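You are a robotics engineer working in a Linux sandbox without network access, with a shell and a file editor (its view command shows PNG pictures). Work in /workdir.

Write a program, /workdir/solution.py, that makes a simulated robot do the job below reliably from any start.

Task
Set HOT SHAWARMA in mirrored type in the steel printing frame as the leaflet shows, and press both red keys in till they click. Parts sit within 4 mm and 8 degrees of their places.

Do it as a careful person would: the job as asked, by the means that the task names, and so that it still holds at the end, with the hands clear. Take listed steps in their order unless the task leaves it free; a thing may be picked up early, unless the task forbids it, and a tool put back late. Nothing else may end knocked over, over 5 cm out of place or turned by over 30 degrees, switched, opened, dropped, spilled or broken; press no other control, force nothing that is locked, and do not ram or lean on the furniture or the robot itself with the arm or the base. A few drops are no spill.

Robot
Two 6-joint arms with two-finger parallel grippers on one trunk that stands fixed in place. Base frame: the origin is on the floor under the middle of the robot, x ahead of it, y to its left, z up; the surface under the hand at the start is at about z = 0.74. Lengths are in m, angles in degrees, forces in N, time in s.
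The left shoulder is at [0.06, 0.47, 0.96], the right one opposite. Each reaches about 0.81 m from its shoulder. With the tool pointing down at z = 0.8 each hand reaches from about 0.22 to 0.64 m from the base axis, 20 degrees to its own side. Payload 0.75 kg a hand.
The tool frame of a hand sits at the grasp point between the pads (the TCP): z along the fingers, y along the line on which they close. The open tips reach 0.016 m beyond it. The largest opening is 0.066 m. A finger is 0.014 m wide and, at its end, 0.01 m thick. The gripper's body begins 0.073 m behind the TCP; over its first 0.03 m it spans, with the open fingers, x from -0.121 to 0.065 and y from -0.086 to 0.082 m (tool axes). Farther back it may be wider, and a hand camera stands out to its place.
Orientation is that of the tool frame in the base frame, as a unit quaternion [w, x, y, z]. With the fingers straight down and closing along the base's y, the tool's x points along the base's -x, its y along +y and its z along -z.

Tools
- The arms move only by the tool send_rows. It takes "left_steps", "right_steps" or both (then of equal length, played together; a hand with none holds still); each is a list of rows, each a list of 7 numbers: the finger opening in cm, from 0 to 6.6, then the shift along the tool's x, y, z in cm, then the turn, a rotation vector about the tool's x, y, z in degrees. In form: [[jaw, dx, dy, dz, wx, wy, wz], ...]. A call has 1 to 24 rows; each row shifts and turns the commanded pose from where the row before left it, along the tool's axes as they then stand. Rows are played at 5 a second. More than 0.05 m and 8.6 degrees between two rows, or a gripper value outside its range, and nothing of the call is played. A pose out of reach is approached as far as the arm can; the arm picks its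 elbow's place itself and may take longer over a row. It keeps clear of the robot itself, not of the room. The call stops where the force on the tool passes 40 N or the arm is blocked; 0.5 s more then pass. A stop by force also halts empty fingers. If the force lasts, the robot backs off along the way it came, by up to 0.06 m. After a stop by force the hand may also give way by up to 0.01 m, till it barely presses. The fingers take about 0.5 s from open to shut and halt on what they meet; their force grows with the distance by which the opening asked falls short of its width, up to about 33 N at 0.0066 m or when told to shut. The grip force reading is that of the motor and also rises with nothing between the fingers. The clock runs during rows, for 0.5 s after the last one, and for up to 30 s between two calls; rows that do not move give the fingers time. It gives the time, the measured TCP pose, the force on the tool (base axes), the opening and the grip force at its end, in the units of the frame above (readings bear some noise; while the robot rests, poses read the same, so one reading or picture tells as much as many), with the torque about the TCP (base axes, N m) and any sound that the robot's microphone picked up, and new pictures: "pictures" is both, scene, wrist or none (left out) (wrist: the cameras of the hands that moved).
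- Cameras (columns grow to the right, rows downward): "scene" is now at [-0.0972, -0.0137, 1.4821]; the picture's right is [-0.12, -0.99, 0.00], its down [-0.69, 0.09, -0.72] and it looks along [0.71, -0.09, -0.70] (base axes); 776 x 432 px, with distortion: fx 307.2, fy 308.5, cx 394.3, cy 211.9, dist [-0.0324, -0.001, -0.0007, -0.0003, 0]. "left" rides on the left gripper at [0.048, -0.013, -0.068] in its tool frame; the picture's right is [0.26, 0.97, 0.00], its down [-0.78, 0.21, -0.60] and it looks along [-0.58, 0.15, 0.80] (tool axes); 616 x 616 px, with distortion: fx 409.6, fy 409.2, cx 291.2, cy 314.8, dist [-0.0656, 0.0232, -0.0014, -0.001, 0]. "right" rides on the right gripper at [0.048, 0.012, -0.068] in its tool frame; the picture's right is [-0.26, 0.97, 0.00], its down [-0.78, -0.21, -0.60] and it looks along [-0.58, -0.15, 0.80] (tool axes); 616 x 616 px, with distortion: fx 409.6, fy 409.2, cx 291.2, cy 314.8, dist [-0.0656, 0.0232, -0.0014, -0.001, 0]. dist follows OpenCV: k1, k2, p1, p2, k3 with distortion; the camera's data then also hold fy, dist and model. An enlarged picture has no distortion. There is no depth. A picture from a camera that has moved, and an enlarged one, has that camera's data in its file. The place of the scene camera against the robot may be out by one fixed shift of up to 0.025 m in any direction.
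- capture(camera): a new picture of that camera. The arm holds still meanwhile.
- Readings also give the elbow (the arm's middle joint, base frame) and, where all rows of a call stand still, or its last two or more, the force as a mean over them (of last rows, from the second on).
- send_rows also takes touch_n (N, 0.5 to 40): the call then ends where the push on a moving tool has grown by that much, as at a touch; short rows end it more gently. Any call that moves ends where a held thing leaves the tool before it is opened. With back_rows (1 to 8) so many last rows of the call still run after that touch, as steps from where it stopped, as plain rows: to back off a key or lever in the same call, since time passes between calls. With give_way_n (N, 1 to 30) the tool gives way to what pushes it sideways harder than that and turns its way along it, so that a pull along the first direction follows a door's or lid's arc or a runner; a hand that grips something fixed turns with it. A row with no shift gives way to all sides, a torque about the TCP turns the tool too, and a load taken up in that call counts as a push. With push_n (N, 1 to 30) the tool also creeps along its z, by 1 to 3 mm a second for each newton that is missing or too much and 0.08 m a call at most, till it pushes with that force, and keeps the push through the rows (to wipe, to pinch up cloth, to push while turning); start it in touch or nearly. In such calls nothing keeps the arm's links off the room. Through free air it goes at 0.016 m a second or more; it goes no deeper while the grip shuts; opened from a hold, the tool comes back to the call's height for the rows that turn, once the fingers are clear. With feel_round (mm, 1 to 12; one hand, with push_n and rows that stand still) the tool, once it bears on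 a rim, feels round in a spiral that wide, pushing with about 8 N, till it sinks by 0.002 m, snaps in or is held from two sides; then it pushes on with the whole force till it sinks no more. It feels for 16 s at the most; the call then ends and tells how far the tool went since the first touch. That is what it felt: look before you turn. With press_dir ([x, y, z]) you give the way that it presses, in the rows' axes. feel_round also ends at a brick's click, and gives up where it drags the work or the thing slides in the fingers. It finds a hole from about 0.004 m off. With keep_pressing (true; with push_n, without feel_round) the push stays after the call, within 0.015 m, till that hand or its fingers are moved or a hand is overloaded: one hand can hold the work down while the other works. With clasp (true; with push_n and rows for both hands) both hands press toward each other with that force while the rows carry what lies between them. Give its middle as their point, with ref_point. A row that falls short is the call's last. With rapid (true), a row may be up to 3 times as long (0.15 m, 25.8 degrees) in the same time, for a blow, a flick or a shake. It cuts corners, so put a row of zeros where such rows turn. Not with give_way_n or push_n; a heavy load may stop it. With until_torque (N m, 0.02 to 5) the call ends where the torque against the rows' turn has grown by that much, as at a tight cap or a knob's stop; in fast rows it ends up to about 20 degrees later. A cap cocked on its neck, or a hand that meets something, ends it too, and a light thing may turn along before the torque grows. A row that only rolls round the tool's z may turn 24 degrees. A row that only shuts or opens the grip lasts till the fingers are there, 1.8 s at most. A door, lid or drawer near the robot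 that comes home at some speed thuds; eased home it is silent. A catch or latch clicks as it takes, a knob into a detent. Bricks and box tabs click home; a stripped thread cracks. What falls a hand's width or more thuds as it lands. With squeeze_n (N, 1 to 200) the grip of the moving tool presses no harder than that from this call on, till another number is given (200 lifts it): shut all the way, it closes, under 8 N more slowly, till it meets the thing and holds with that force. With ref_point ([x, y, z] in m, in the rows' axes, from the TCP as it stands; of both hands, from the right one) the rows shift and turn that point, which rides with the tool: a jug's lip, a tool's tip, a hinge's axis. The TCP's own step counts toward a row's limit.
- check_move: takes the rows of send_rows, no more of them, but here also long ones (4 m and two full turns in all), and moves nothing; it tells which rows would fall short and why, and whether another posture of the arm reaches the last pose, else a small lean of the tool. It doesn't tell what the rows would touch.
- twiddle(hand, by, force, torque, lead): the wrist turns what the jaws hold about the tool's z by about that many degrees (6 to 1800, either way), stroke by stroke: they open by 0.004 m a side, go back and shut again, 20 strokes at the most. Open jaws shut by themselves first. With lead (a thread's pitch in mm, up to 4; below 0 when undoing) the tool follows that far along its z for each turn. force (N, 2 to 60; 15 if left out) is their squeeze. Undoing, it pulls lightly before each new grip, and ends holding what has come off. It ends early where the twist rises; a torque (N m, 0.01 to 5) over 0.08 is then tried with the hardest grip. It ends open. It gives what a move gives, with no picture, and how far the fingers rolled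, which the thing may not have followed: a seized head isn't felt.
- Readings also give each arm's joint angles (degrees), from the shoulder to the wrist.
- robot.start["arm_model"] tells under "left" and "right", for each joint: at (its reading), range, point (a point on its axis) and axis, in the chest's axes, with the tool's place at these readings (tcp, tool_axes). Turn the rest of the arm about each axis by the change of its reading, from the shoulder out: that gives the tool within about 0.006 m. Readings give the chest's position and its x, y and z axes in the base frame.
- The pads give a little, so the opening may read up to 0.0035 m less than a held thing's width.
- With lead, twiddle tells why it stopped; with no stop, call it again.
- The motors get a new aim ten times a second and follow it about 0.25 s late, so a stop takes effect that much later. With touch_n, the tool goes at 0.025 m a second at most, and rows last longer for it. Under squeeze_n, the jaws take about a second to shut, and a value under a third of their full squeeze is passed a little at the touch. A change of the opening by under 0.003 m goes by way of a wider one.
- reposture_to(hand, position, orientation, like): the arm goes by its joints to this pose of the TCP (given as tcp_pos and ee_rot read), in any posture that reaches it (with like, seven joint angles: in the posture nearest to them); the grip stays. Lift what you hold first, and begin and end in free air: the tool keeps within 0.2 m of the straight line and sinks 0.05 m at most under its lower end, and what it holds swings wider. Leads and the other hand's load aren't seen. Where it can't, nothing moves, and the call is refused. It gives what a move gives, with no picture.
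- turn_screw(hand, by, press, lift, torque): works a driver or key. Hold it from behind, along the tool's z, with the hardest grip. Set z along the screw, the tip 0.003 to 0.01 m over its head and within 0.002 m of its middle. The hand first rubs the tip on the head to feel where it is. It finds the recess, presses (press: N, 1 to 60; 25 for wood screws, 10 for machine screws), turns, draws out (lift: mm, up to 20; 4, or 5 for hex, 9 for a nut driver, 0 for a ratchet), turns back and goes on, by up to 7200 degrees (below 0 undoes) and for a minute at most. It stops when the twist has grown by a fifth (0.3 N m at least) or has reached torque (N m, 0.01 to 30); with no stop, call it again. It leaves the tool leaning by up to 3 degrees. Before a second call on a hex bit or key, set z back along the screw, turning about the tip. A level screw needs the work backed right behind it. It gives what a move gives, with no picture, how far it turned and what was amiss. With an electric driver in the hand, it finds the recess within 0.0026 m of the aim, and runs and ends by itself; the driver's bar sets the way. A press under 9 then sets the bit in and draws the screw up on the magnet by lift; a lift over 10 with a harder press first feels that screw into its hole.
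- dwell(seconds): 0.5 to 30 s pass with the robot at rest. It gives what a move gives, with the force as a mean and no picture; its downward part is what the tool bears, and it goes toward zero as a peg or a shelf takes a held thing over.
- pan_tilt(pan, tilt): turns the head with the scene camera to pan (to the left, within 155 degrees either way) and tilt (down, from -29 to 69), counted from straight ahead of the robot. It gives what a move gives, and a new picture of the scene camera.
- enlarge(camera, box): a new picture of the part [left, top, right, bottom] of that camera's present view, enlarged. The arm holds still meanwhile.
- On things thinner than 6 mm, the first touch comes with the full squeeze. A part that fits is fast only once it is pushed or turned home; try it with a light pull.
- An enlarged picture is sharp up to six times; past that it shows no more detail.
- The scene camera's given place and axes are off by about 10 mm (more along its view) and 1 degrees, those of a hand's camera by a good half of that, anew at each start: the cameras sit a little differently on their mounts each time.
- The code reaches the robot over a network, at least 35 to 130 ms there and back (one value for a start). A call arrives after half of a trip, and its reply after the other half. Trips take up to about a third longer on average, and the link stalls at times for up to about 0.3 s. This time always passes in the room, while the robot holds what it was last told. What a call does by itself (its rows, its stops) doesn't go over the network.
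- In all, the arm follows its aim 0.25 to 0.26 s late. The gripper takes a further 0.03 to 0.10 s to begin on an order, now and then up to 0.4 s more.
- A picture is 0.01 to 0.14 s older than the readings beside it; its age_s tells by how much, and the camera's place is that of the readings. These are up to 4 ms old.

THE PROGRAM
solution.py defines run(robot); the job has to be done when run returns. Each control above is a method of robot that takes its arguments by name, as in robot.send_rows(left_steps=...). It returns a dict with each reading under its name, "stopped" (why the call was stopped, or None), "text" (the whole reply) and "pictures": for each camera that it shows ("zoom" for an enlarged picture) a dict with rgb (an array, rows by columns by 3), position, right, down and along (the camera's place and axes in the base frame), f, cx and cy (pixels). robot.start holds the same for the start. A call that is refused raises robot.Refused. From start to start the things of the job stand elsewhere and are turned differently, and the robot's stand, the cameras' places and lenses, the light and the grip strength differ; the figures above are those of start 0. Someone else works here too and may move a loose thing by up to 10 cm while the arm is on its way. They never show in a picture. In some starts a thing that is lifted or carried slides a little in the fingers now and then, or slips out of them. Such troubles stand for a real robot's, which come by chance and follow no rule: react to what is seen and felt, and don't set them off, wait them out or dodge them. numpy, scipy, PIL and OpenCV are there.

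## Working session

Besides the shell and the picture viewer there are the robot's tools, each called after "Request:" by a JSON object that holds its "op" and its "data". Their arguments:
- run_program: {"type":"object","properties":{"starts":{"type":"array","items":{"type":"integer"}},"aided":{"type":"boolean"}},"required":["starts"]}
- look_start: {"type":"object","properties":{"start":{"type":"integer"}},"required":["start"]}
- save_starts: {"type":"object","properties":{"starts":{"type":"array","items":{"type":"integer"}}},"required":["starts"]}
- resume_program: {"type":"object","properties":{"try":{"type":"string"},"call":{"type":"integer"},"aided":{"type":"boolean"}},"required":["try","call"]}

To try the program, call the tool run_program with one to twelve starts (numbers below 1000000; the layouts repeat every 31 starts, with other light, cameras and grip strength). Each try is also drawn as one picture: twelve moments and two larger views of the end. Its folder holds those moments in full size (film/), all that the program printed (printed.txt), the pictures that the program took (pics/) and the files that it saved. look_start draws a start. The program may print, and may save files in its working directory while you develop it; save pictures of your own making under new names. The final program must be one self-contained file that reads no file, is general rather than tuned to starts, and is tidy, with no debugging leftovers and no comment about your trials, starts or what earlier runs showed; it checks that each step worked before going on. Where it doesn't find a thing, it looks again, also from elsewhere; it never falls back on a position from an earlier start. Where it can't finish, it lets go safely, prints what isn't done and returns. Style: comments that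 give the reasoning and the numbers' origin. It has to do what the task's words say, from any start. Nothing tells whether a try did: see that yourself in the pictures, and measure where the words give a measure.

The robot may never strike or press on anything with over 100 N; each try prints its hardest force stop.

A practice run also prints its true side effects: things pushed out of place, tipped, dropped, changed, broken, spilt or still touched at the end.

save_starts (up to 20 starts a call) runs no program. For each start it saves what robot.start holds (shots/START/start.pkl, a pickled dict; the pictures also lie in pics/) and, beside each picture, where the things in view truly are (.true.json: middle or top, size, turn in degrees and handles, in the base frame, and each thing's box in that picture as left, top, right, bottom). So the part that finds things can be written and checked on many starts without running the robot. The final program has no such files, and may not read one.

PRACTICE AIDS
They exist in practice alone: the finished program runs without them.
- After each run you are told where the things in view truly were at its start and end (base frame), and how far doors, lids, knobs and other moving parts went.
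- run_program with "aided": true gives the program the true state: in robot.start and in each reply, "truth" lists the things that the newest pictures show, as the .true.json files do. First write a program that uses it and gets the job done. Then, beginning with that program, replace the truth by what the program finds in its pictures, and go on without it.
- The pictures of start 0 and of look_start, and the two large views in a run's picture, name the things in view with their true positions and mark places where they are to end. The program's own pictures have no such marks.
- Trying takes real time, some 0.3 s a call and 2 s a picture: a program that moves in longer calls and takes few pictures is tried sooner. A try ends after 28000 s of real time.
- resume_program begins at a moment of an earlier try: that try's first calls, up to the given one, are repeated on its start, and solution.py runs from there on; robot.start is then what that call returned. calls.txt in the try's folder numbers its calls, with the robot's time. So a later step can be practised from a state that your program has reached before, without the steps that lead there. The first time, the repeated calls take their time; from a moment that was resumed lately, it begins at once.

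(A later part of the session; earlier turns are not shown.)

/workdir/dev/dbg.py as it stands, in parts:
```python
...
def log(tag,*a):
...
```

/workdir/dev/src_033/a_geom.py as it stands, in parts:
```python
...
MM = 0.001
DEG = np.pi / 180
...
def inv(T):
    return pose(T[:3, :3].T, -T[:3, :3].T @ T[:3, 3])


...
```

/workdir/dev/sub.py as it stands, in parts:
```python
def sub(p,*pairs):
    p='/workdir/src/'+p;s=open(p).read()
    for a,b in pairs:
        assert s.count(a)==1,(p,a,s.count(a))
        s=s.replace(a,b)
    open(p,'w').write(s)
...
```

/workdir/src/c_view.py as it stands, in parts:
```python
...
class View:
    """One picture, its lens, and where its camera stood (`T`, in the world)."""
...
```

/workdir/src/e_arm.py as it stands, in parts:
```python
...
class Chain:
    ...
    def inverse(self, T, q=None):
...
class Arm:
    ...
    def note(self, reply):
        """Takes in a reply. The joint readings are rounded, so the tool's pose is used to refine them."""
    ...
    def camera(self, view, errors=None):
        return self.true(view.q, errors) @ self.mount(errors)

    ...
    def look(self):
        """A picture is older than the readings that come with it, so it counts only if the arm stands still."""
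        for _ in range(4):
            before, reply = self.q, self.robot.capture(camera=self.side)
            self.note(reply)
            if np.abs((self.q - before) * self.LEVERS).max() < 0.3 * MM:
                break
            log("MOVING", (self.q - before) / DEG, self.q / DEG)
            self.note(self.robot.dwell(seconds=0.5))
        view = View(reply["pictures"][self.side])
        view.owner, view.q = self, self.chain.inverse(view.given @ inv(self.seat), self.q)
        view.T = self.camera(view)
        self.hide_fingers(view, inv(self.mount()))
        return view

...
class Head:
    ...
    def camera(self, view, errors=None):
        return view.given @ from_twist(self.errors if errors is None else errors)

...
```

```bash
cd /workdir && export PYTHONPATH=dev:$PYTHONPATH && python3 - <<'E'
from sub import sub
sub('e_arm.py',('''        for _ in range(4):
            before, reply = self.q, self.robot.capture(camera=self.side)
            self.note(reply)
            if np.abs((self.q - before) * self.LEVERS).max() < 0.3 * MM:
                break
            log("MOVING", (self.q - before) / DEG, self.q / DEG)
            self.note(self.robot.dwell(seconds=0.5))
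        view = View(reply["pictures"][self.side])
        view.owner, view.q = self, self.chain.inverse(view.given @ inv(self.seat), self.q)
        view.T = self.camera(view)
''','''        for _ in range(4):
            view = View(self.robot.capture(camera=self.side)["pictures"][self.side])
            view.owner, view.q = self, self.chain.inverse(view.given @ inv(self.seat), self.q)
            log("STILL", np.abs((view.q - self.q) * self.LEVERS).max() / MM)
            if np.abs((view.q - self.q) * self.LEVERS).max() < 0.5 * MM:
                break
            log("MOVING", (view.q - self.q) / DEG, self.q / DEG)
            self.note(self.robot.dwell(seconds=0.5))
        view.T = self.camera(view)
'''))
E
dev/mk.sh dev/x8.py; cat src/i_job.py
```

```text
# ----------------------------------------------------------------------------
# The job
# ----------------------------------------------------------------------------

def flat(T):
    return on_table(T[0, 3], T[1, 3], yaw_of(T))


def covering(view, things):
    """The pixels that the fingers and these things hide."""
    hidden = view.hidden.copy()
    for thing in things:
        seen = apply(inv(view.T) @ thing.T, corners(thing.name, 1 * MM))
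        if seen[:, 2].min() > 0.01:
            view.cover(hidden, seen)
    return hidden


class Job:
    def __init__(self, robot):
        self.robot = robot
        self.arms = [Arm(robot, side) for side in ("right", "left")]
        self.head, self.calibrated, self.quorum = Head(robot), False, 6
        self.places, self.things, self.frame, self.space = leaflet(), [], None, Space()
        self.busy = None    # the arm that is out over the table
        self.held = None    # its grasp, while it holds a part
        self.checked = True    # nothing has happened to the forme since it was last seen to be right
        self.tried = []    # where picks have failed, and with which kind of grasp
        self.doubted = []    # things that may not be as the scene camera shows them
        self.spares = []    # the letters that are not needed, where they stood at first
        self.slipped = False    # a part has fallen out of the fingers
        self.faults = []    # what was seen to be wrong in a line that is locked already

    # ---- knowing what is where

    def set_parts(self, frame=None):
        frame = self.frame.T if frame is None else frame
        return [Thing(place.name, frame @ place.part) for place in self.places if place.part is not None]

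    def everything(self):
        return [self.frame, *self.things, *self.set_parts()] if self.frame else []

    def relief(self, without=None):
        return Relief(self.space, [thing for thing in self.everything() if thing is not without])

    def is_loose(self, thing):
        """Tells a part that stands on the table from one that has fallen, is in the frame or is drawn on a leaflet."""
        barred = self.space.tall | self.space.footprint(self.frame, -3 * MM)
        return (thing.T[2, 2] > np.cos(12 * DEG) and thing.at[2] < TABLE + 7 * MM
                and not barred[self.space.footprint(thing, 0)].any())

    def missing(self):
        """The parts that are still needed and are not known to stand on the table."""
        needed = collections.Counter(place.name for place in self.places if place.part is None)
        return list(needed - collections.Counter(thing.name for thing in self.things))

    def astray(self):
        """The places of spare letters that a falling part has knocked away:
        by 3 cm or 20 degrees, of the 5 and 30 allowed."""
        def kept(home, thing):
            off = twist_of(inv(home.T) @ thing.T)
            turned = wrap(off[5], np.pi if home.name in SAME_BOTH_WAYS else 2 * np.pi)
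            return thing.name == home.name and np.linalg.norm(thing.at - home.at) < 0.03 and abs(turned) < 20 * DEG
        return [home for home in self.spares if self.slipped and not any(kept(home, thing) for thing in self.things)]

    def nearest_arm(self, at):
        return min(self.arms, key=lambda arm: np.linalg.norm(at - arm.chain.shoulder))

    def survey(self):
        """Looks over the table with the scene camera: once whole, then enlarged in six overlapping parts."""
        self.clear()
        slack = spread([0, 0, 3], [0.5, 0.5, 0])
        views = [self.head.look(*FIELD)]
        self.space.note_leaflets(views[0])
        frames = (find_frame(view, *FIELD) for view in itertools.chain(views, self.sweep()))
        frame = next(filter(None, frames), None)
        if not frame:
            raise Trouble("the frame is not to be seen")
        self.frame = frame
        self.clear()
        self.frame_pose(self.head.look(self.frame.at[:2] - 0.13, self.frame.at[:2] + 0.13))
        found = find_plain(views[0], "bar", *FIELD, slack)
        (x0, y0), (x1, y1) = FIELD
        for xs, ys in itertools.product(((x0, 0.46), (0.40, x1)), ((y0, -0.14), (-0.23, 0.23), (0.14, y1))):
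            views.append(self.head.look(*zip(xs, ys)))
            found += find_type(views[-1], *FIELD, slack) + find_plain(views[-1], "key", *FIELD, slack)
        found = [Thing(thing.name, flat(thing.T), thing.score) for thing in without_doubles(found)]
        self.things = [thing for thing in found if self.is_loose(thing) and not any(
            thing.name == other.name and np.linalg.norm(thing.middle - other.middle) < 0.02 for other in self.doubted)]
        for view in views:
            self.space.carve(view, self.everything())
        log("survey", self.frame.at / MM, "".join(sorted(t.name[0] for t in self.things)))
        return views

    def peer(self, arm, at, twist=0, tilt=0, height=0.11):
        """A picture of a spot by a hand's camera, from as near as reach and leaflets allow. The hand
        is turned outwards against the arm by `twist` degrees, and leans away from it by `tilt`."""
        shoulder, relief = arm.chain.shoulder, self.relief()
        bearing = np.arctan2(at[1] - shoulder[1], at[0] - shoulder[0])
        out, heading = np.array([np.cos(bearing), np.sin(bearing), 0]), bearing + twist * DEG * np.sign(shoulder[1])
        T = hand_pose((at[0] - 0.03 * np.cos(heading), at[1] - 0.03 * np.sin(heading), TABLE + height),
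                      heading, np.cross(out, UP) * tilt * DEG)
        for _ in range(30):
            if arm.chain.margins(T)[0] < 7.5 * DEG or relief.leeway(apply(T, hand_points(WIDEST)[1])) < 0.035:
                T = shift(*-0.01 * out) @ T
        arm.opening = WIDEST
        self.travel(arm, T)
        return arm.look()

    def sweep(self):
        """Pictures by the hands' cameras that together cover the table from above."""
        for arm in self.arms:
            for x, y in ((0.3, 0.05), (0.45, 0.05), (0.58, 0.1), (0.48, 0.24), (0.32, 0.24), (0.36, 0.42), (0.56, 0.42)):
                yield self.peer(arm, (x, y * np.sign(arm.chain.shoulder[1])), tilt=10, height=0.17)

    def seek(self, name):
        """A part that the survey does not show: its colour is looked for, first by the scene camera and
        then from the hands, and a spot where it shows is looked at from all round."""
        clutter, known, relief, examined = Relief(self.space, []), self.everything(), self.relief(), []
        self.clear()
        for view in itertools.chain([self.head.look(*FIELD)], self.sweep()):
            for spot in Clue(name, view, Grid(*FIELD, 3 * MM), known, clutter).spots():
                if any(np.linalg.norm(spot - other) < 12 * MM for other in examined):
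                    continue
                examined.append(spot)
                half = np.linalg.norm(SIZE[name]) / 2 + (60 if name == "bar" else 22) * MM
                grid = Grid(spot - half, spot + half, (2.5 if name == "bar" else 1.7) * MM)
                self.clear()
                views = [self.head.look(spot[:2] - half - 0.02, spot[:2] + half + 0.02)]
                views += [self.peer(self.nearest_arm(spot), spot, twist) for twist in (-110, 0, 110)]
                T = locate(name, spot, [Clue(name, view, grid, known, clutter) for view in views], relief)
                log("stray", views, T is not None and Thing(name, T), name, spot, known, self.space)
                if T is not None:
                    return Thing(name, way_up(name, T, views))
            # What stands among clutter is known only by its face or outline.
            for thing in find_parts(view, spread([0, 0, 3], [0.5, 0.5, 0])) if view.owner is not self.head else ():
                if thing.name == name and self.is_loose(thing) and not any(overlap(thing, other) for other in known):
                    return thing
        raise Trouble(f"no {name} is to be seen")

    def calibrate(self):
        """Each hand looks at the blocks in postures as unlike each other as those of the work."""
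        for self.busy in self.arms:
            self.clear()
        # The scene camera may show things 6 in 100 too large or small. Once corrected, it finds more of them.
        for _ in range(2):
            self.space = Space()
            views = self.survey()
            for view in views:
                view.sightings = sight(view, self.things, 4 * MM)
            adjust(views)
        blocks = np.array([thing.at for thing in self.things if thing.name in TYPE])
        if len(blocks) < 6:
            raise Trouble("too few blocks are to be seen")
        for arm in self.arms:
            side = np.sign(arm.chain.shoulder[1])
            near = blocks[np.argsort(np.linalg.norm(blocks - arm.chain.shoulder, axis=1))[:11]]
            middle = near.mean(0)
            far, own, across = (near[np.argmax(near[:, :2] @ way)] for way in ((1, 0), (0, side), (0, -side)))
            for posture in ((middle, 0, 0), (middle, 70, 15), (far, -30, 25), (own, -110, 0), (own, 20, 0),
                            (middle, 130, 0), (across, 20, 30), (middle, -140, 5)):
                add_hand_view(views, self.peer(arm, *posture), self.things)
            # A sighting has six degrees of freedom, so a misfit of 15 is rare. Each new round asks for less.
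            misfits = [[fit.misfit for thing, fit in view.sightings.items() if thing] for view in views[-8:]]
            log("agree", [round(np.median(each)) if each else -1 for each in misfits])
            if sum(np.median(each) < 15 for each in misfits if each) < self.quorum:
                self.quorum, arm.errors = self.quorum - 1, 0 * arm.errors
                raise Trouble(f"the pictures of the {arm.side} hand do not agree")
        # What was measured with the scene camera's errors still unknown is measured again.
        self.clear()
        self.space = Space()
        self.survey()
        for view in views:
            self.space.carve(view, self.everything())
        self.spares = [Thing(t.name, t.T) for t in self.things if all(place.name != t.name for place in self.places)]
        self.calibrated = True

    # ---- moving about

    def travel(self, arm, goal):
        if self.busy is not arm:
            self.clear()
        self.busy = arm
        arm.go(*route(arm, goal, self.relief(), [self.held.load()] if self.held else []))

    def clear(self):
        """Takes the working hand up and out to its own side, where it hides nothing."""
        arm = self.busy
        if arm:
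            arm.go(shift(z=max(0, TABLE + 0.14 - arm.tool[2, 3])) @ arm.tool)
            arm.opening = 0 if self.held else WIDEST
            self.travel(arm, hand_pose((0.3, 0.52 * np.sign(arm.chain.shoulder[1]), 1.02), 0))
            self.busy = None

    def settle(self, arm, goal, within):
        """Repeats a move in free air till the fingertips are near enough."""
        for _ in range(3):
            if np.linalg.norm(arm.miss(goal)) > within:
                arm.go(goal)

    # ---- handling

    def pick(self, thing, grasp):
        arm = grasp.arm
        arm.opening = grasp.opening
        self.tried.append((thing.middle, grasp.kind))
        self.travel(arm, shift(z=0.025) @ thing.T @ grasp.tool @ shift(z=-0.015))
        view = arm.look()
        loose = self.is_loose(thing)
        doubt = spread([3, 3, 0], [0, 0, 3]) if loose else spread(1.5, 3)
        T, fit = fit_near(view, model(thing.name), around(thing.T, 4 * MM) if loose else [thing.T], doubt)
        log("pick", view, thing.name, T, fit, thing.T)
        if loose and (not fit.good(0.55) or thing.name == "bar" and not all(bar_ends(view, T))
                      or thing.name == "key" and way_up("key", T, [view])[2, 2] < 0):
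            self.doubted.append(thing)
            raise Trouble(f"the {thing.name} does not stand as it seemed to")
        # Wedged among others, a stray part shows few edges, but it has just been looked at from all round.
        goal = (T if fit.good(0.4) else thing.T) @ grasp.tool
        arm.go(shift(z=0.02) @ goal, pace=0.015)
        self.settle(arm, shift(z=0.02) @ goal, 2.5 * MM)
        arm.go(goal, pace=0.008)
        log("down", arm.miss(goal) / MM) if arm.miss(goal)[2] > 3 * MM else 0
        if arm.miss(goal)[2] < 7 * MM:    # any higher, and a finger has landed on something
            self.settle(arm, goal, 1.5 * MM)
        if np.linalg.norm(arm.miss(goal)[:2]) > 3 * MM or not -4.5 * MM < arm.miss(goal)[2] < 3 * MM:
            log("miss", arm.miss(goal) / MM, arm.force, arm.q / DEG)
            raise Trouble(f"the fingers do not get down beside the {thing.name}")
        arm.grip(0)
        log("grip", (arm.width - grasp.width) / MM) if grasp.roll or abs(arm.width - grasp.width + 1 * MM) > 1 * MM else 0
        # The pads give by about 1 mm; a rolled hand holds the part by two opposite edges.
        if not -3.5 * MM < arm.width - grasp.width < 1.5 * MM + 15 * MM * abs(grasp.roll):
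            self.doubted.append(thing)
            raise Trouble(f"the fingers did not close squarely on the {thing.name}")
        self.things.remove(thing)
        self.tried.pop()
        self.held, grasp.tool = grasp, grasp.squared
        arm.go(shift(z=0.035) @ arm.tool, pace=0.015)

    def look_holding(self):
        """A picture, and how the part sits in the fingers: the pads fix it sideways, but it may slide or swing."""
        grasp, arm = self.held, self.held.arm
        view, carry = arm.look(), adjoint(grasp.tool)
        doubt = carry @ spread([2.5, 0.5, 2.5], [1 + abs(grasp.roll) / DEG / 2, 3, 1]) @ carry.T
        fits = []
        rolls = (0, grasp.roll / 2, -grasp.roll / 2) if grasp.roll else (0,)
        for slid, swung, rolled in itertools.product((0, 2, -2, 4, -4, 6, -6, 9), (0, 5, -5), rolls):
            # Slides along the line of sight hardly show, so the guesses lie across it.
            moved = shift(0.85 * slid * MM, 0, 0.5 * slid * MM) @ shift(*TIP) @ spin(rolled, swung * DEG) @ shift(*-TIP)
            fits.append(fit_part(view, grasp.name, inv(arm.mount()) @ moved @ inv(grasp.tool), doubt, 8))
            if fits[-1].good(0.8):
                break
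        fit = max(fits, key=lambda fit: fit.share)
        log("held", view, grasp.name, view.T @ fit.T, fit, view.T @ inv(arm.mount()) @ inv(grasp.tool))
        if fit.good():
            grasp.tool = inv(arm.mount() @ fit.T)
        view.hidden = covering(view, [Thing(grasp.name, view.T @ inv(grasp.tool @ arm.mount()))])
        return view

    def release(self):
        arm = self.held.arm
        arm.go(arm.tool)
        arm.grip(self.held.width + 7 * MM)
        self.held = None
        arm.go(shift(z=0.03) @ arm.tool, pace=0.01)

    def set_down(self, T):
        grasp, arm = self.held, self.held.arm
        self.travel(arm, shift(z=0.035) @ T @ grasp.tool)
        self.look_holding()
        arm.go(shift(z=8 * MM) @ T @ grasp.tool, pace=0.015)
        arm.go(shift(z=-1 * MM) @ T @ grasp.tool, pace=0.004, touching=True)
        high = arm.miss(T @ grasp.tool)[2]
< truncated lines 275-316 >
...k: where it falls short it gets one more push.
            for _ in range(2):
                arm.go(entry.tool(frame, *aim), pace=0.003, touching=True)
                at = entry.where(frame)
                log("+", at)
                short = np.r_[feels & (at[:2] < -1.2), at[2] > max(step[2] + 2, 8)]
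                if not short.any():
                    break
                aim[:3] += short * (3, 3, -3)
            origin[:2] += feels * at[:2]
            if at[2] > max(step[2] + 3, 9):
                break
        log("steps", entry.overhang() / MM)
        # With one end on the rim, the bar's middle is still 6 mm up.
        seated = at[2] <= (4.5 if entry.place.name == "bar" else 9)
        if not seated:
            # Off the walls first, or it would drag its neighbour up.
            eased = shift(z=1 * MM) @ entry.tool(frame, *(at - (1, 1, 0)), *step[3:])
            arm.go(eased, shift(z=0.02) @ arm.tool, pace=0.005)
        return seated

    def insert(self, entry):
        place, arm, clicks = entry.place, self.held.arm, self.held.arm.clicks
        for _ in range(5):
            frame = self.hover(arm, shift(z=13 * MM) @ entry.tool(np.eye(4), *entry.steps()[0]))
            if entry.last_height() > 8 or entry.overhang() > 0.5 * MM:
                raise Trouble(f"the {place.name} has slid too far in the fingers")
            if self.work_in(entry, frame):
                break
        else:
            raise Trouble(f"the {place.name} does not go into its place")
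        along = entry.end * entry.where(frame)[0] * MM
        self.release()
        place.part = shift(along) @ shift(*place.T[:3, 3]) @ entry.facing
        if place.name == "key":
            place.locked = arm.clicks > clicks
        else:
            view = arm.look()
            seen = self.frame_pose(view)
            # A block that does not close up tells of one before it that has fallen over.
            self.checked = self.sits(place, view, frame if seen is None else seen) and abs(place.gap()) < 3 * MM
        # The whole forme is looked over before each key goes in, and before they are pressed.
        self.checked &= all(place.part is None for place in self.places[-3:])

    def sits(self, place, view, frame):
        """Whether the picture shows the part down in its place; notes where along the line it is."""
        starts = [frame @ shift(x * MM) @ place.part for x in (0, -2, 2, -5)]
        T, fit = fit_near(view, model(place.name, face=True), starts, spread([2, 0.5, 1.5], 1.5))
        off = twist_of(inv(place.part) @ inv(frame) @ T)
        log("placed", view, model(place.name, True), T, fit, frame @ shift(*place.T[:3, 3]) @ pose(place.part[:3, :3]))
        if place.name == "bar":
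            if set(bar_ends(view, T)) != {True}:
                return False
        elif fit.good(0.5):
            place.part = place.part @ shift(off[0])
        return fit.good(0.5) and abs(off[2]) < 2.5 * MM

    def press(self, place):
        """Presses a key with the closed fingertips, which keep 4.5 mm off the type, as that is 3 mm higher."""
        relief, options = self.relief(), []
        for arm, quarter, tilt in itertools.product(self.arms, range(4), range(0, 21, 5)):
            half, height = (PAD_HALF, PAD_THICK)[quarter % 2], SIZE["key"][2] + PAD_HALF * np.sin(tilt * DEG) / 2
            top = place.T @ shift(2.5 * MM - half, 0, height)
            hand = top @ spin(z=quarter * np.pi / 2) @ hand_pose((0, 0, 0), 0, (0, -tilt * DEG, 0)) @ shift(*-TIP)
            cost = (tilt / 10) ** 2 + 0.3 * (arm is not self.busy) + 0.5 * (quarter % 2)
            cost += strain(arm, self.frame.T @ hand) + crowding(relief, self.frame.T @ hand)
            options.append((cost + 3 * place.failed.count((arm, quarter)), arm, quarter, hand))
        _, arm, quarter, hand = min(options, key=lambda o: o[0])
        place.failed.append((arm, quarter))
        arm.opening = 25 * MM
        T, clicks = self.hover(arm, shift(z=0.04) @ hand) @ hand, arm.clicks
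        arm.opening = 0
        arm.go(shift(z=7 * MM) @ T, pace=0.008)
        self.settle(arm, shift(z=7 * MM) @ T, 1.2 * MM)
        # The arm yields by about 1 mm for each newton, and a key clicks at 3 to 10 N.
        for depth in (-1, 2, 5, 9, 14):
            arm.go(shift(z=-depth * MM) @ T, pace=0.003, touching=True)
            log("press", arm.side, quarter, depth, arm.miss(T) / MM, arm.force, arm.clicks)
            if arm.clicks > clicks or arm.force[2] > 20:
                break
        high = arm.miss(T)[2]
        arm.go(shift(z=0.03) @ T, pace=0.01)
        place.locked = arm.clicks > clicks
        self.checked = not all(key.locked for key in self.places[-2:])    # the finished forme gets a last look
        if not place.locked:
            if high > 5 * MM:    # it has not gone down into its slot, and has to be set again
                place.part = None
            raise Trouble("a key does not click")

    def stroke(self, thing, arm, ends):
        """Draws the closed fingertips over a part, aimed 3 to 5 mm below its top, which makes as many newtons."""
        arm.opening = 25 * MM
        self.travel(arm, shift(z=0.035) @ thing.T @ ends[0])
        view = arm.look()
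        T, fit = fit_near(view, model(thing.name), [thing.T], spread(1.5, 3))
        log("stroke", view, thing.name, T, fit, thing.T)
        first, last = (T if fit.good(0.4) else thing.T) @ ends
        arm.opening, self.tried = 0, []
        arm.go(shift(z=7 * MM) @ first, pace=0.008)
        self.settle(arm, shift(z=7 * MM) @ first, 1.2 * MM)
        arm.go(shift(z=-3 * MM) @ first, shift(z=-5 * MM) @ last, pace=0.003, touching=True)
        log("stroked", arm.miss(last) / MM)
        arm.go(shift(z=0.03) @ arm.tool, pace=0.01)
        self.recover()

    def nudge(self, thing):
        """Drags a part that no grasp can take a little way."""
        ways = yaw_of(self.frame.T) + np.arange(0, 360, 45) * DEG
        cost, arm, ends = best_stroke(self.arms, thing, ways, self.relief(thing))
        log("nudge", thing.name, cost)
        if cost == np.inf:
            raise Trouble(f"no hand can get at the {thing.name}")
        self.stroke(thing, arm, ends)

    # ---- deciding

    def fetch(self, name):
        """Finds a missing part, and takes it one step towards standing upright on the table."""
        thing = self.seek(name)
        self.things.append(thing)
        if self.is_loose(thing):
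            thing.T = flat(thing.T)
            return
        relief = self.relief(thing)
        # No grasp can roll the bar off its side, but it tips over under a finger like a domino.
        if name == "bar" and abs(thing.T[2, 1]) > np.cos(12 * DEG) and thing.middle[2] < TABLE + 11 * MM:
            ways = yaw_of(thing.T) + np.array([-90, 90]) * DEG
            cost, arm, ends = best_stroke(self.arms, thing, ways, relief, tipping=True)
            log("topple", cost)
            if cost < 12:
                return self.stroke(thing, arm, ends)
        grasps = Grasp.righting(self.arms, thing)
        firsts = picks(grasps, thing, relief, self.tried)
        cost, grasp, T = best_rest(firsts, dict.fromkeys(firsts, 0), MIDDLE, relief)
        log("fetch", name, cost, grasp and (grasp.kind, grasp.tilt / DEG, T[:3, 3] / MM, T[:3, 2]))
        if not grasp or cost - grasp.cost > 40:
            return self.nudge(thing)
        # If there is no room here for the grasps that would right it, it is taken to where there is.
        better = {other: other.cost for other in grasps if other.lie[2, 2] > grasp.lie[2, 2] + 0.5}
        for other in better:
            other.lie = grasp.lie
        roomy = best_rest({grasp: 0}, better, MIDDLE, relief)[2]
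        log("roomy", len(better), roomy is not None and (roomy[:3, 3] / MM, roomy[:3, 2]))
        self.pick(thing, grasp)
        self.set_down(T if roomy is None else roomy)
        self.recover()

    def advance(self, name, goals):
        """One move of a part: straight to its goal, or to a spot where it can be gripped better.
        For each grasp, `goals` holds a cost and either an entry into the frame or a pose on the table."""
        # If more are seen than the job has, the worst matches are other things that look alike.
        count = sum(place.name == name and place.part is None for place in self.places) or 1
        things, options = sorted((t for t in self.things if t.name == name), key=lambda t: -t.score)[:count], []
        for thing in things:
            options += [(cost + goals[g][0] + 0.3 * (g.arm is not self.busy), thing, g, goals[g][1])
                        for g, cost in picks(goals, thing, self.relief(thing), self.tried).items()]
        for thing in things if min([o[0] for o in options], default=np.inf) > 9 else ():
            relief = self.relief(thing)
            firsts = picks(Grasp.any_way(self.arms, name), thing, relief, self.tried)
            cost, grasp, T = best_rest(firsts, {g: more + g.cost for g, (more, _) in goals.items()}, thing.at, relief)
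            options.append((cost + 8, thing, grasp, T))
        cost, thing, grasp, goal = min(options, key=lambda o: o[0])
        if cost > 60:
            return self.nudge(thing)
        log("plan", name, cost, str(grasp.kind[:2]), float(grasp.kind[2]), grasp.kind[3], grasp.tilt / DEG, grasp.roll / DEG, goal.cost if isinstance(goal, Entry) else goal[:2, 3] / MM)
        self.pick(thing, grasp)
        if isinstance(goal, Entry):
            self.insert(goal)
        else:
            self.set_down(goal)

    def fill(self, place):
        relief = self.relief()
        grasps = Grasp.for_frame(self.arms, place.name)
        self.advance(place.name, {grasp: best_entry(grasp, place, self.frame.T, relief) for grasp in grasps})

    def put_back(self, home):
        """A spare letter goes back to where it stood, or, for easier reach, 2 cm nearer the middle."""
        thing = next((thing for thing in self.things if thing.name == home.name), None)
        if not thing:
            return self.fetch(home.name)
        relief, inwards = self.relief(thing), (MIDDLE - home.at) / np.linalg.norm(MIDDLE - home.at)
        spots = [T for T in (home.T, shift(*0.02 * inwards) @ home.T)
                 if relief.headroom(apply(T, corners(home.name)) + MM * UP, 5 * MM).min() > 0]
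        if not spots:
            raise Trouble(f"the spare {home.name} has no room where it stood")
        goals = {g: min(((strain(g.arm, T @ g.squared) + crowding(relief, T @ g.squared, g.opening), T) for T in spots),
                        key=lambda o: o[0]) for g in Grasp.any_way(self.arms, home.name) if not g.roll}
        self.advance(home.name, goals)
        self.recover()

    def let_go(self):
        """Frees the working hand, wherever it was stopped; a part that is still held is set down."""
        arm = self.busy
        if self.held and arm.width < self.held.width - 4 * MM:
            self.held, self.slipped = None, True
        if self.held:
            relief = Relief(self.space, self.everything() + self.doubted)    # not where it has failed before
            T = best_rest({self.held: 0}, {self.held: 0}, self.frame.at, relief)[2]
            if T is None:
                raise Trouble(f"there is no room to set the {self.held.name} down")
            self.doubted.append(Thing(self.held.name, T))
            self.set_down(T)
        elif arm and arm.tool[2, 3] < TABLE + 0.07:
            arm.grip(min(max(arm.width + 7 * MM, arm.opening), WIDEST))
            arm.go(shift(z=0.03) @ arm.tool)
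            log("after trouble", arm.look())

    def recover(self):
        self.checked = False
        self.let_go()
        self.survey()

    def amiss(self):
        """Looks the forme over with the scene camera, and from a hand at each part that seems wrong there."""
        def wrong(places, view):
            frame = self.frame_pose(view)
            return [place for place in places if not self.sits(place, view, self.frame.T if frame is None else frame)]

        self.clear()
        filled = [place for place in self.places if place.part is not None and place.name != "key"]
        for place in wrong(filled[1:] or filled, self.head.look(self.frame.at[:2] - 0.11, self.frame.at[:2] + 0.11)):
            at = (self.frame.T @ place.T)[:3, 3]
            yield from wrong([place], self.peer(self.nearest_arm(at), at, height=0.09))

    def inspect(self):
        """A line with a fault in it is taken out from its end, a part at a time; a locked one is left alone."""
        self.faults = []
        for place in self.amiss():
            if not any(other.locked for other in place.line):
                last = [place, *(other for other in place.line if other.part is not None)][-1]
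                log("vacate", place.name, last.name)
                last.part = None
                return self.fetch(last.name)
            self.faults.append(f"seating the {place.name}")
        self.checked = True

    def undone(self):
        return ([f"setting the {place.name}" for place in self.places if place.part is None]
                + ["pressing a key" for key in self.places[-2:] if not key.locked]
                + [f"putting the spare {home.name} back" for home in self.astray()])

    def next_step(self):
        empty = [place for place in self.places if place.part is None]
        loose = [key for key in self.places[-2:] if not key.locked]
        if not self.calibrated:
            self.calibrate()
        elif self.missing():
            self.fetch(self.missing()[0])
        elif not self.checked:
            self.inspect()
        elif empty:
            self.fill(empty[0])
        elif loose:
            self.press(loose[0])
        else:
            self.put_back(self.astray()[0])

    def attempt(self, step):
        """Whether a step worked out. A picture that is too poor to compute with is a trouble like any other."""
        try:
            step()
            return True
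        except (Trouble, self.robot.Refused, ValueError, cv2.error) as trouble:
            print("Trouble:", trouble)
            log("TROUBLE", self.busy and self.busy.tool[:3, 3] / MM)
            return False

    def work(self):
        """Goes on till the job is done, or 40 steps in a row have brought it no further."""
        least, idle, well = len(self.undone()), 0, True
        while (self.undone() or not self.checked) and idle < 40:
            well = self.attempt(self.next_step if well else self.recover)
            left = len(self.undone())
            least, idle = min(least, left), 0 if left < least else idle + 1

    def finish(self):
        """Empty hands, out of the way."""
        for _ in range(3):
            if self.attempt(self.let_go) and self.attempt(self.clear):
                break


def run(robot):
    job = Job(robot)
    job.work()
    job.finish()
    left = job.undone() + job.faults
    print("Not done: " + ", ".join(left) if left else "The forme is set and both keys have clicked.")
```

Request:
{"op": "run_program", "data": {"starts": [48], "aided": true}}

```text
start 48: the program ran to its end; ended at 928 s after 865 calls; force stops 0; side effects: none; picture: runs/037_start48/film.png
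truly, at the start (base frame, m): steel printing frame middle [0.281, -0.137, 0.749], turned -94.0 degrees; yellow spacing bar middle [0.313, -0.296, 0.746], turned 5.0 degrees; spit picture block middle [0.505, -0.122, 0.752], turned -137.0 degrees; letter h block middle [0.527, -0.325, 0.752], turned -56.0 degrees; letter o block middle [0.443, -0.364, 0.752], turned -82.0 degrees; letter t block middle [0.478, -0.305, 0.752], turned -81.0 degrees; spit picture block middle [0.505, 0.002, 0.752], turned 127.0 degrees; letter s block middle [0.44, -0.138, 0.752], turned 2.0 degrees; letter h block middle [0.394, 0.012, 0.752], turned 34.0 degrees; letter a block middle [0.625, -0.207, 0.752], turned 71.0 degrees; letter w block middle [0.565, -0.202, 0.752], turned -150.0 degrees; letter a block middle [0.592, -0.482, 0.752], turned 167.0 degrees; letter r block middle [0.403, -0.065, 0.752], turned 49.0 degrees; letter m block middle [0.61, 0.016, 0.752], turned 162.0 degrees; letter a block middle [0.59, 0.111, 0.752], turned -81.0 degrees; red locking key middle [0.267, 0.034, 0.75], turned 58.0 degrees
truly, at the end (base frame, m): steel printing frame middle [0.281, -0.137, 0.749], turned -94.0 degrees; yellow spacing bar middle [0.281, -0.137, 0.752], turned 86.0 degrees; spit picture block middle [0.3, -0.2, 0.758], turned 86.0 degrees; letter h block middle [0.303, -0.164, 0.758], turned 86.0 degrees; letter o block middle [0.304, -0.145, 0.758], turned 86.0 degrees; letter t block middle [0.305, -0.128, 0.758], turned -94.0 degrees; spit picture block middle [0.308, -0.093, 0.758], turned -94.0 degrees; letter s block middle [0.252, -0.216, 0.758], turned 86.0 degrees; letter h block middle [0.254, -0.2, 0.758], turned 86.0 degrees; letter a block middle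 [0.263, -0.073, 0.758], turned -94.0 degrees; letter w block middle [0.257, -0.157, 0.758], turned -94.0 degrees; letter a block middle [0.255, -0.181, 0.758], turned -94.0 degrees; letter r block middle [0.26, -0.115, 0.758], turned -94.0 degrees; letter m block middle [0.261, -0.095, 0.758], turned -94.0 degrees; letter a block middle [0.258, -0.134, 0.758], turned -94.0 degrees; red locking key middle [0.311, -0.058, 0.756], turned 86.0 degrees
DONE [] []
```

```bash
cd /workdir; grep -E "STILL" runs/037_start48/log.txt | awk '{print $NF}' | sort -n | awk '{a[NR]=$1} END{print NR, a[1], a[int(NR/2)], a[int(NR*.9)], a[NR]}'; grep -E "MOVING|agree|JUDGE|TROUBLE|Trouble|survey|STOP|time" runs/037_start48/log.txt | cut -c1-220 | head -50; grep -B2 -A2 MOVING runs/037_start48/log.txt | cut -c1-200 | head -40
```

```text
242 0.2 1.3 2.2 7.6
survey [ 299.6 -160.3  740. ] AAAEHHMNORSTWkkss
survey [ 293.  -162.6  740. ] AAAEHHMNORSTWbkkss
MOVING [ 0.  -0.  -0.1 -0.   0.2  0. ] [31.6 25.6 97.4 -2.4 43.8 73. ]
MOVING [-0.   0.  -0.1  0.   0.2 -0.1] [31.6 25.6 97.5 -2.5 43.8 73.1]
MOVING [-0.   0.  -0.1  0.   0.2 -0. ] [31.6 25.5 97.5 -2.5 43.8 73.1]
MOVING [-0.  -0.  -0.1  0.   0.2 -0. ] [31.6 25.5 97.5 -2.5 43.8 73.1]
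MOVING [-0.1  0.1 -0.2  0.1  0.1 -0.2] [  -6.4   48.1   54.5   -0.5   78.9 -115.2]
MOVING [-0.1 -0.  -0.   0.1 -0.  -0.1] [  -6.5   48.3   54.3   -0.5   79.1 -115.3]
MOVING [-0.1 -0.1  0.   0.1 -0.  -0.1] [  -6.5   48.4   54.2   -0.5   79.1 -115.3]
MOVING [-0.1 -0.1  0.   0.1 -0.  -0.1] [  -6.5   48.4   54.2   -0.5   79.1 -115.3]
MOVING [ 0.1  0.  -0.1 -0.1  0.1  0.1] [-2.8 39.1 71.5 -0.5 71.3 17.9]
MOVING [ 0.1  0.  -0.1 -0.1  0.1  0. ] [-2.8 39.1 71.5 -0.5 71.4 18. ]
MOVING [ 0.1  0.1 -0.1 -0.1  0.1  0. ] [-2.7 39.  71.6 -0.5 71.5 18. ]
MOVING [ 0.1  0.  -0.2 -0.1  0.1  0. ] [-2.7 39.  71.6 -0.5 71.5 18. ]
MOVING [-0.1  0.1 -0.3  0.1  0.2 -0.1] [ 29.6  38.6  72.7  -0.8  70.3 129.9]
MOVING [-0.1  0.2 -0.4  0.2  0.4 -0.1] [ 29.6  38.9  72.2  -0.8  70.7 130.2]
MOVING [-0.   0.2 -0.4  0.2  0.3 -0.1] [ 29.6  39.   72.1  -0.8  70.7 130.2]
MOVING [-0.1  0.1 -0.4  0.2  0.3 -0.1] [ 29.6  39.   72.1  -0.8  70.7 130.2]
MOVING [ 0.  -0.1  0.1 -0.4 -0.1  0.2] [54.5 29.9 94.5 -3.  27.6 21. ]
MOVING [ 0.  -0.1  0.1 -0.1 -0.   0.1] [54.5 29.9 94.5 -3.4 27.5 21. ]
MOVING [ 0.  -0.1  0.1 -0.2 -0.   0.2] [54.5 29.9 94.5 -3.4 27.5 21. ]
MOVING [ 0.  -0.   0.  -0.2 -0.   0.2] [54.6 29.9 94.6 -3.4 27.5 21. ]
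MOVING [-0.2 -0.  -0.   0.2  0.1 -0.3] [  24.3   35.9   78.2    0.1   63.  -144.8]
MOVING [-0.2 -0.  -0.   0.2  0.1 -0.2] [  24.3   35.9   78.1    0.1   63.  -144.9]
MOVING [-0.1 -0.  -0.1  0.2  0.1 -0.2] [  24.3   35.9   78.1    0.1   63.  -144.9]
MOVING [-0.1 -0.  -0.1  0.2  0.1 -0.2] [  24.3   35.9   78.1    0.1   63.  -144.9]
agree [1, 0, 1, 1, 1, 1, 2, 2]
MOVING [-0.  -0.2  0.4  0.1 -0.1 -0. ] [52.4 57.8 36.2  0.3 86.1 -0.1]
MOVING [-0.  -0.3  0.5  0.1 -0.2 -0. ] [52.4 57.8 36.1  0.3 86.2 -0.1]
MOVING [-0.  -0.3  0.5  0.1 -0.2 -0. ] [52.4 57.9 36.   0.3 86.2 -0.1]
MOVING [-0.  -0.3  0.5  0.1 -0.2 -0. ] [52.4 57.9 36.   0.3 86.2 -0.1]
MOVING [ 0.   0.1 -0.1 -0.1  0.1  0.1] [56.1 61.9 29.8 -5.3 76.3 71.9]
MOVING [ 0.   0.  -0.1 -0.   0.1 -0. ] [56.1 62.  29.7 -5.4 76.3 72. ]
MOVING [-0.  -0.3  0.5  0.1 -0.2 -0.2] [ 50.6  60.9  34.9  -4.4  62.4 -31.7]
MOVING [-0.  -0.3  0.5  0.1 -0.2 -0. ] [ 50.6  60.9  34.9  -4.4  62.3 -31.9]
MOVING [-0.  -0.1  0.3  0.1 -0.1 -0.1] [ 50.6  60.9  35.   -4.4  62.3 -31.9]
MOVING [-0.  -0.2  0.3  0.1 -0.1 -0.1] [ 50.6  60.9  35.   -4.4  62.3 -31.9]
MOVING [-0.1 -0.3  0.6  0.  -0.3 -0.2] [  33.6   61.7   28.    -4.9   92.2 -112.6]
MOVING [-0.1 -0.3  0.7  0.  -0.2 -0.1] [  33.6   61.7   27.9   -4.9   92.2 -112.7]
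MOVING [-0.1 -0.3  0.7  0.  -0.2 -0.1] [  33.6   61.7   28.    -4.9   92.2 -112.7]
MOVING [-0.1 -0.3  0.5  0.  -0.1 -0.1] [  33.6   61.8   27.9   -4.9   92.2 -112.7]
MOVING [ 0.  -0.2  0.3  0.  -0.1  0.1] [37.5 63.2 26.1 -5.  93.6 20.7]
MOVING [ 0.  -0.1  0.3 -0.  -0.1 -0. ] [37.5 63.2 26.  -5.  93.6 20.8]
MOVING [ 0.  -0.2  0.3 -0.  -0.1 -0. ] [37.5 63.3 26.  -5.  93.6 20.8]
MOVING [ 0.  -0.2  0.4 -0.  -0.1  0. ] [37.5 63.3 26.  -5.  93.6 20.8]
MOVING [-0.   0.2 -0.3 -0.   0.2 -0. ] [ 55.9  61.3  29.7  -4.9  91.8 131.6]
MOVING [-0.1  0.1 -0.2 -0.   0.1 -0.1] [ 55.9  61.4  29.6  -4.9  91.9 131.6]
MOVING [-0.1  0.1 -0.3 -0.   0.2 -0.1] [ 55.9  61.4  29.6  -4.9  91.9 131.6]
MOVING [-0.   0.1 -0.2 -0.   0.1 -0. ] [ 55.9  61.5  29.5  -4.9  91.9 131.6]
MOVING [-0.1  0.  -0.   0.   0.1 -0.1] [  51.8   59.3   33.4   -4.7   84.6 -142.2]
STILL 0.4
STILL 0.6
MOVING [ 0.  -0.  -0.1 -0.   0.2  0. ] [31.6 25.6 97.4 -2.4 43.8 73. ]
STILL 0.8
MOVING [-0.   0.  -0.1  0.   0.2 -0.1] [31.6 25.6 97.5 -2.5 43.8 73.1]
STILL 0.8
MOVING [-0.   0.  -0.1  0.   0.2 -0. ] [31.6 25.5 97.5 -2.5 43.8 73.1]
STILL 0.6
MOVING [-0.  -0.  -0.1  0.   0.2 -0. ] [31.6 25.5 97.5 -2.5 43.8 73.1]
STILL 0.4
STILL 1.0
MOVING [-0.1  0.1 -0.2  0.1  0.1 -0.2] [  -6.4   48.1   54.5   -0.5   78.9 -115.2]
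STILL 0.6
MOVING [-0.1 -0.  -0.   0.1 -0.  -0.1] [  -6.5   48.3   54.3   -0.5   79.1 -115.3]
STILL 0.7
MOVING [-0.1 -0.1  0.   0.1 -0.  -0.1] [  -6.5   48.4   54.2   -0.5   79.1 -115.3]
STILL 0.7
MOVING [-0.1 -0.1  0.   0.1 -0.  -0.1] [  -6.5   48.4   54.2   -0.5   79.1 -115.3]
STILL 0.6
MOVING [ 0.1  0.  -0.1 -0.1  0.1  0.1] [-2.8 39.1 71.5 -0.5 71.3 17.9]
STILL 0.7
MOVING [ 0.1  0.  -0.1 -0.1  0.1  0. ] [-2.8 39.1 71.5 -0.5 71.4 18. ]
STILL 0.7
MOVING [ 0.1  0.1 -0.1 -0.1  0.1  0. ] [-2.7 39.  71.6 -0.5 71.5 18. ]
STILL 1.0
MOVING [ 0.1  0.  -0.2 -0.1  0.1  0. ] [-2.7 39.  71.6 -0.5 71.5 18. ]
STILL 1.8
MOVING [-0.1  0.1 -0.3  0.1  0.2 -0.1] [ 29.6  38.6  72.7  -0.8  70.3 129.9]
STILL 2.4
MOVING [-0.1  0.2 -0.4  0.2  0.4 -0.1] [ 29.6  38.9  72.2  -0.8  70.7 130.2]
STILL 2.3
MOVING [-0.   0.2 -0.4  0.2  0.3 -0.1] [ 29.6  39.   72.1  -0.8  70.7 130.2]
STILL 2.1
MOVING [-0.1  0.1 -0.4  0.2  0.3 -0.1] [ 29.6  39.   72.1  -0.8  70.7 130.2]
STILL 1.5
MOVING [ 0.  -0.1  0.1 -0.4 -0.1  0.2] [54.5 29.9 94.5 -3.  27.6 21. ]
STILL 0.8
MOVING [ 0.  -0.1  0.1 -0.1 -0.   0.1] [54.5 29.9 94.5 -3.4 27.5 21. ]
STILL 0.6
MOVING [ 0.  -0.1  0.1 -0.2 -0.   0.2] [54.5 29.9 94.5 -3.4 27.5 21. ]
```

```bash
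cd /workdir && sed -n 272,320p src/i_job.py
```

```text
        arm.go(shift(z=8 * MM) @ T @ grasp.tool, pace=0.015)
        arm.go(shift(z=-1 * MM) @ T @ grasp.tool, pace=0.004, touching=True)
        high = arm.miss(T @ grasp.tool)[2]
        if high > 10 * MM:
            raise Trouble(f"the {grasp.name} does not get down to the table")
        self.things.append(Thing(grasp.name, flat(arm.tool @ inv(grasp.tool))))
        self.release()
        if high > 4 * MM:
            raise Trouble(f"the {grasp.name} did not come down flat")

    def frame_pose(self, view):
        """The frame as this picture shows it, or None if it shows too little of it."""
        parts = [(place.name, place.part) for place in self.places if place.part is not None]
        edges = functools.partial(forme_edges, parts)
        T = fit_near(view, edges, around(self.frame.T, 4 * MM), spread([2.5, 2.5, 0], [0, 0, 1]), 0.55)[0]
        T, fit = fit_near(view, edges, [T], spread([1, 1, 0], [0, 0, 0.3]))
        log("frame", view, edges, T, fit, self.frame.T)
        if fit.good(0.4):
            self.frame.T = flat(T)
            return T

    def hover(self, arm, hand):
        """Brings the tool to a pose in the frame's axes, and gives the frame as seen from there,
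        or, where the load hides it, from a little higher and nearer its middle."""
        for away in (0, 0.5):
            self.travel(arm, self.frame.T @ shift(-away * hand[0, 3], -away * hand[1, 3], away * 0.03) @ hand)
            frame = self.frame_pose(self.look_holding() if self.held else arm.look())
            if frame is not None:
                if away:
                    self.travel(arm, frame @ hand)
                return frame
        raise Trouble("the frame is not where it was")

    def work_in(self, entry, frame):
        """Goes through the steps of an entry, and tells whether the part is in its slot."""
        arm, origin = entry.grasp.arm, np.zeros(5)
        free, *steps = entry.steps()
        # Lined up first: landing on the edge of the block before, the part would pull that over.
        self.settle(arm, shift(z=13 * MM) @ entry.tool(frame, *free), 2.5 * MM)
        arm.go(entry.tool(frame, *free), pace=0.008)
        self.settle(arm, entry.tool(frame, *free), 1.8 * MM)
        log("+", entry.where(frame))
        for step in steps:
            feels, aim = np.array(step[:2]) == 3, origin + step
            # Friction holds the soft arm back: where it falls short it gets one more push.
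            for _ in range(2):
                arm.go(entry.tool(frame, *aim), pace=0.003, touching=True)
                at = entry.where(frame)
                log("+", at)
```

```bash
cd /workdir && grep -E "agree|JUDGE|TROUBLE|Trouble|survey|STOP|time" runs/037_start48/log.txt | cut -c1-220 | head -30; grep -E "STILL|MOVING" runs/037_start48/log.txt | grep -A5 -E "STILL ([3-9]|2\.[5-9])" | cut -c1-200 | head -60; grep -n "class View" -A40 src/c_view.py
```

```text
survey [ 299.6 -160.3  740. ] AAAEHHMNORSTWkkss
survey [ 293.  -162.6  740. ] AAAEHHMNORSTWbkkss
agree [1, 0, 1, 1, 1, 1, 2, 2]
agree [1, 1, 1, 1, 2, 2, 2, 1]
survey [ 289.7 -142.   740. ] AAAEHHMNORSTWbkkss
time 975.7834742069244
JUDGE ['key [-1.1 48.   0. ] 0']
STILL 2.8
MOVING [-0.  -0.3  0.5  0.1 -0.2 -0. ] [52.4 57.8 36.1  0.3 86.2 -0.1]
STILL 3.0
MOVING [-0.  -0.3  0.5  0.1 -0.2 -0. ] [52.4 57.9 36.   0.3 86.2 -0.1]
STILL 2.9
MOVING [-0.  -0.3  0.5  0.1 -0.2 -0. ] [52.4 57.9 36.   0.3 86.2 -0.1]
STILL 1.1
MOVING [ 0.   0.1 -0.1 -0.1  0.1  0.1] [56.1 61.9 29.8 -5.3 76.3 71.9]
STILL 0.6
MOVING [ 0.   0.  -0.1 -0.   0.1 -0. ] [56.1 62.  29.7 -5.4 76.3 72. ]
--
STILL 3.1
MOVING [-0.  -0.3  0.5  0.1 -0.2 -0.2] [ 50.6  60.9  34.9  -4.4  62.4 -31.7]
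STILL 3.1
MOVING [-0.  -0.3  0.5  0.1 -0.2 -0. ] [ 50.6  60.9  34.9  -4.4  62.3 -31.9]
STILL 1.6
MOVING [-0.  -0.1  0.3  0.1 -0.1 -0.1] [ 50.6  60.9  35.   -4.4  62.3 -31.9]
STILL 2.1
MOVING [-0.  -0.2  0.3  0.1 -0.1 -0.1] [ 50.6  60.9  35.   -4.4  62.3 -31.9]
STILL 3.9
MOVING [-0.1 -0.3  0.6  0.  -0.3 -0.2] [  33.6   61.7   28.    -4.9   92.2 -112.6]
STILL 4.0
MOVING [-0.1 -0.3  0.7  0.  -0.2 -0.1] [  33.6   61.7   27.9   -4.9   92.2 -112.7]
STILL 4.1
MOVING [-0.1 -0.3  0.7  0.  -0.2 -0.1] [  33.6   61.7   28.    -4.9   92.2 -112.7]
STILL 3.3
MOVING [-0.1 -0.3  0.5  0.  -0.1 -0.1] [  33.6   61.8   27.9   -4.9   92.2 -112.7]
STILL 2.0
MOVING [ 0.  -0.2  0.3  0.  -0.1  0.1] [37.5 63.2 26.1 -5.  93.6 20.7]
STILL 1.6
MOVING [ 0.  -0.1  0.3 -0.  -0.1 -0. ] [37.5 63.2 26.  -5.  93.6 20.8]
--
STILL 3.9
MOVING [-0.   0.3 -0.6  0.   0.5 -0.4] [16.6 38.6 82.  -0.1 61.2 70.6]
STILL 1.6
MOVING [-0.   0.1 -0.3  0.   0.3 -0. ] [16.6 38.9 81.4 -0.1 61.6 70.2]
STILL 1.1
MOVING [ 0.   0.1 -0.2  0.   0.2 -0. ] [16.6 38.9 81.4 -0.1 61.6 70.2]
--
STILL 2.6
MOVING [-0.   0.2 -0.4  0.1  0.3  0. ] [ 48.2  48.4  62.4  -0.3  71.2 104.4]
STILL 2.0
MOVING [-0.1  0.1 -0.3  0.1  0.3 -0.1] [ 48.3  48.5  62.2  -0.3  71.2 104.5]
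STILL 2.2
MOVING [-0.1  0.1 -0.4  0.1  0.3 -0.1] [ 48.3  48.5  62.2  -0.3  71.2 104.5]
--
STILL 7.6
MOVING [-0.1  0.6 -1.2  0.2  0.8  0. ] [ 20.5  64.1  32.9  11.6  75.8 124. ]
STILL 5.5
MOVING [-0.   0.4 -0.9  0.   0.6 -0. ] [ 20.5  64.5  32.3  11.8  76.1 124.1]
STILL 5.2
MOVING [-0.   0.4 -0.9  0.1  0.6 -0. ] [ 20.5  64.5  32.2  11.8  76.1 124.1]
STILL 5.5
MOVING [-0.   0.4 -0.9  0.1  0.6  0. ] [ 20.5  64.5  32.2  11.8  76.1 124.1]
STILL 1.6
MOVING [-0.  -0.   0.3 -0.  -0.1 -0. ] [ 61.1  44.5  72.3   3.   83.1 -30.4]
STILL 1.8
MOVING [-0.  -0.2  0.3 -0.  -0.2 -0.1] [ 61.1  44.7  72.3   3.   83.3 -30.4]
--
STILL 2.6
14:class View:
15-    """One picture, its lens, and where its camera stood (`T`, in the world)."""
16-
17-    def __init__(self, picture):
18-        self.rgb = picture["rgb"]
19-        self.size = np.array(self.rgb.shape[1::-1])
20-        self.f = np.array([picture["f"], picture.get("fy", picture["f"])])
21-        self.centre = np.array([picture["cx"], picture["cy"]])
22-        self.dist = np.array(picture.get("dist", np.zeros(5)))
23-        axes = np.array([picture["right"], picture["down"], picture["along"]]).T
24-        self.T = self.given = pose(Rotation.from_matrix(axes).as_matrix(), picture["position"])
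25-        self.hidden = np.zeros(self.rgb.shape[:2], np.uint8)
26-        r, g, b = cv2.split(np.log(self.smooth()))
27-        # The table is the greenest large thing in view, and serves as the white balance.
28-        green = (g - r - np.abs(g - b - 0.2) / 2)[::4, ::4]
29-        low, high = np.percentile(green, (75, 95))
30-        self.balance = np.array([np.median(c[::4, ::4][(green >= low) & (green <= high)]) for c in (r, g, b)])
31-        r, g, b = (c - level for c, level in zip((r, g, b), self.balance))
32-        # Against it, (red/green, green/blue) is about (0.2, -0.15) for grey things,
33-        # (0.45, 0.2) for wood, (1.1, 0) for red and (0.3, 0.5 or more) for yellow.
34-        rg, gb = r - g, g - b
35-        self.glare = self.rgb[..., 0] > 235    # at the top of the camera's range, where colours fade
36-        self.table = (rg - 0.4 * gb < 0.14) & (rg < 0.16) & (np.abs(gb) < 0.2) & (rg > -0.2) & ~self.glare
37-        self.red = (rg > 0.65) & (gb < 0.3) & (gb > -0.35)
38-        self.yellow = (gb > 0.3 + 0.9 * np.maximum(rg - 0.25, 0)) & (rg < 0.55) & (rg > 0.05)
39-        self.wood = (rg + gb > 0.35) & ~self.red & ~self.yellow
40-        self.white = (np.abs(rg - 0.2) < 0.15) & (np.abs(gb + 0.1) < 0.2) & (g > 0.35)
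41-
42-    @functools.lru_cache(2)
43-    def smooth(self):
44-        """The offset of 12 grey levels keeps the grain of dark places from blowing up in the logarithm."""
45-        return cv2.GaussianBlur(np.float32(self.rgb), (0, 0), 0.7) + 12
46-
47-    def light(self, blur):
48-        """Brightness in red and green, where wood and ink differ most."""
49-        return cv2.GaussianBlur(self.smooth() @ np.float32((1, 0.5, 0) / np.exp(self.balance)), (0, 0), blur)
50-
51-    def project(self, points):
52-        """Pixels of points given in the camera's axes."""
53-        p = points[..., :2] / np.maximum(points[..., 2:], 1e-3)
54-        x, y = p[..., 0], p[..., 1]
```

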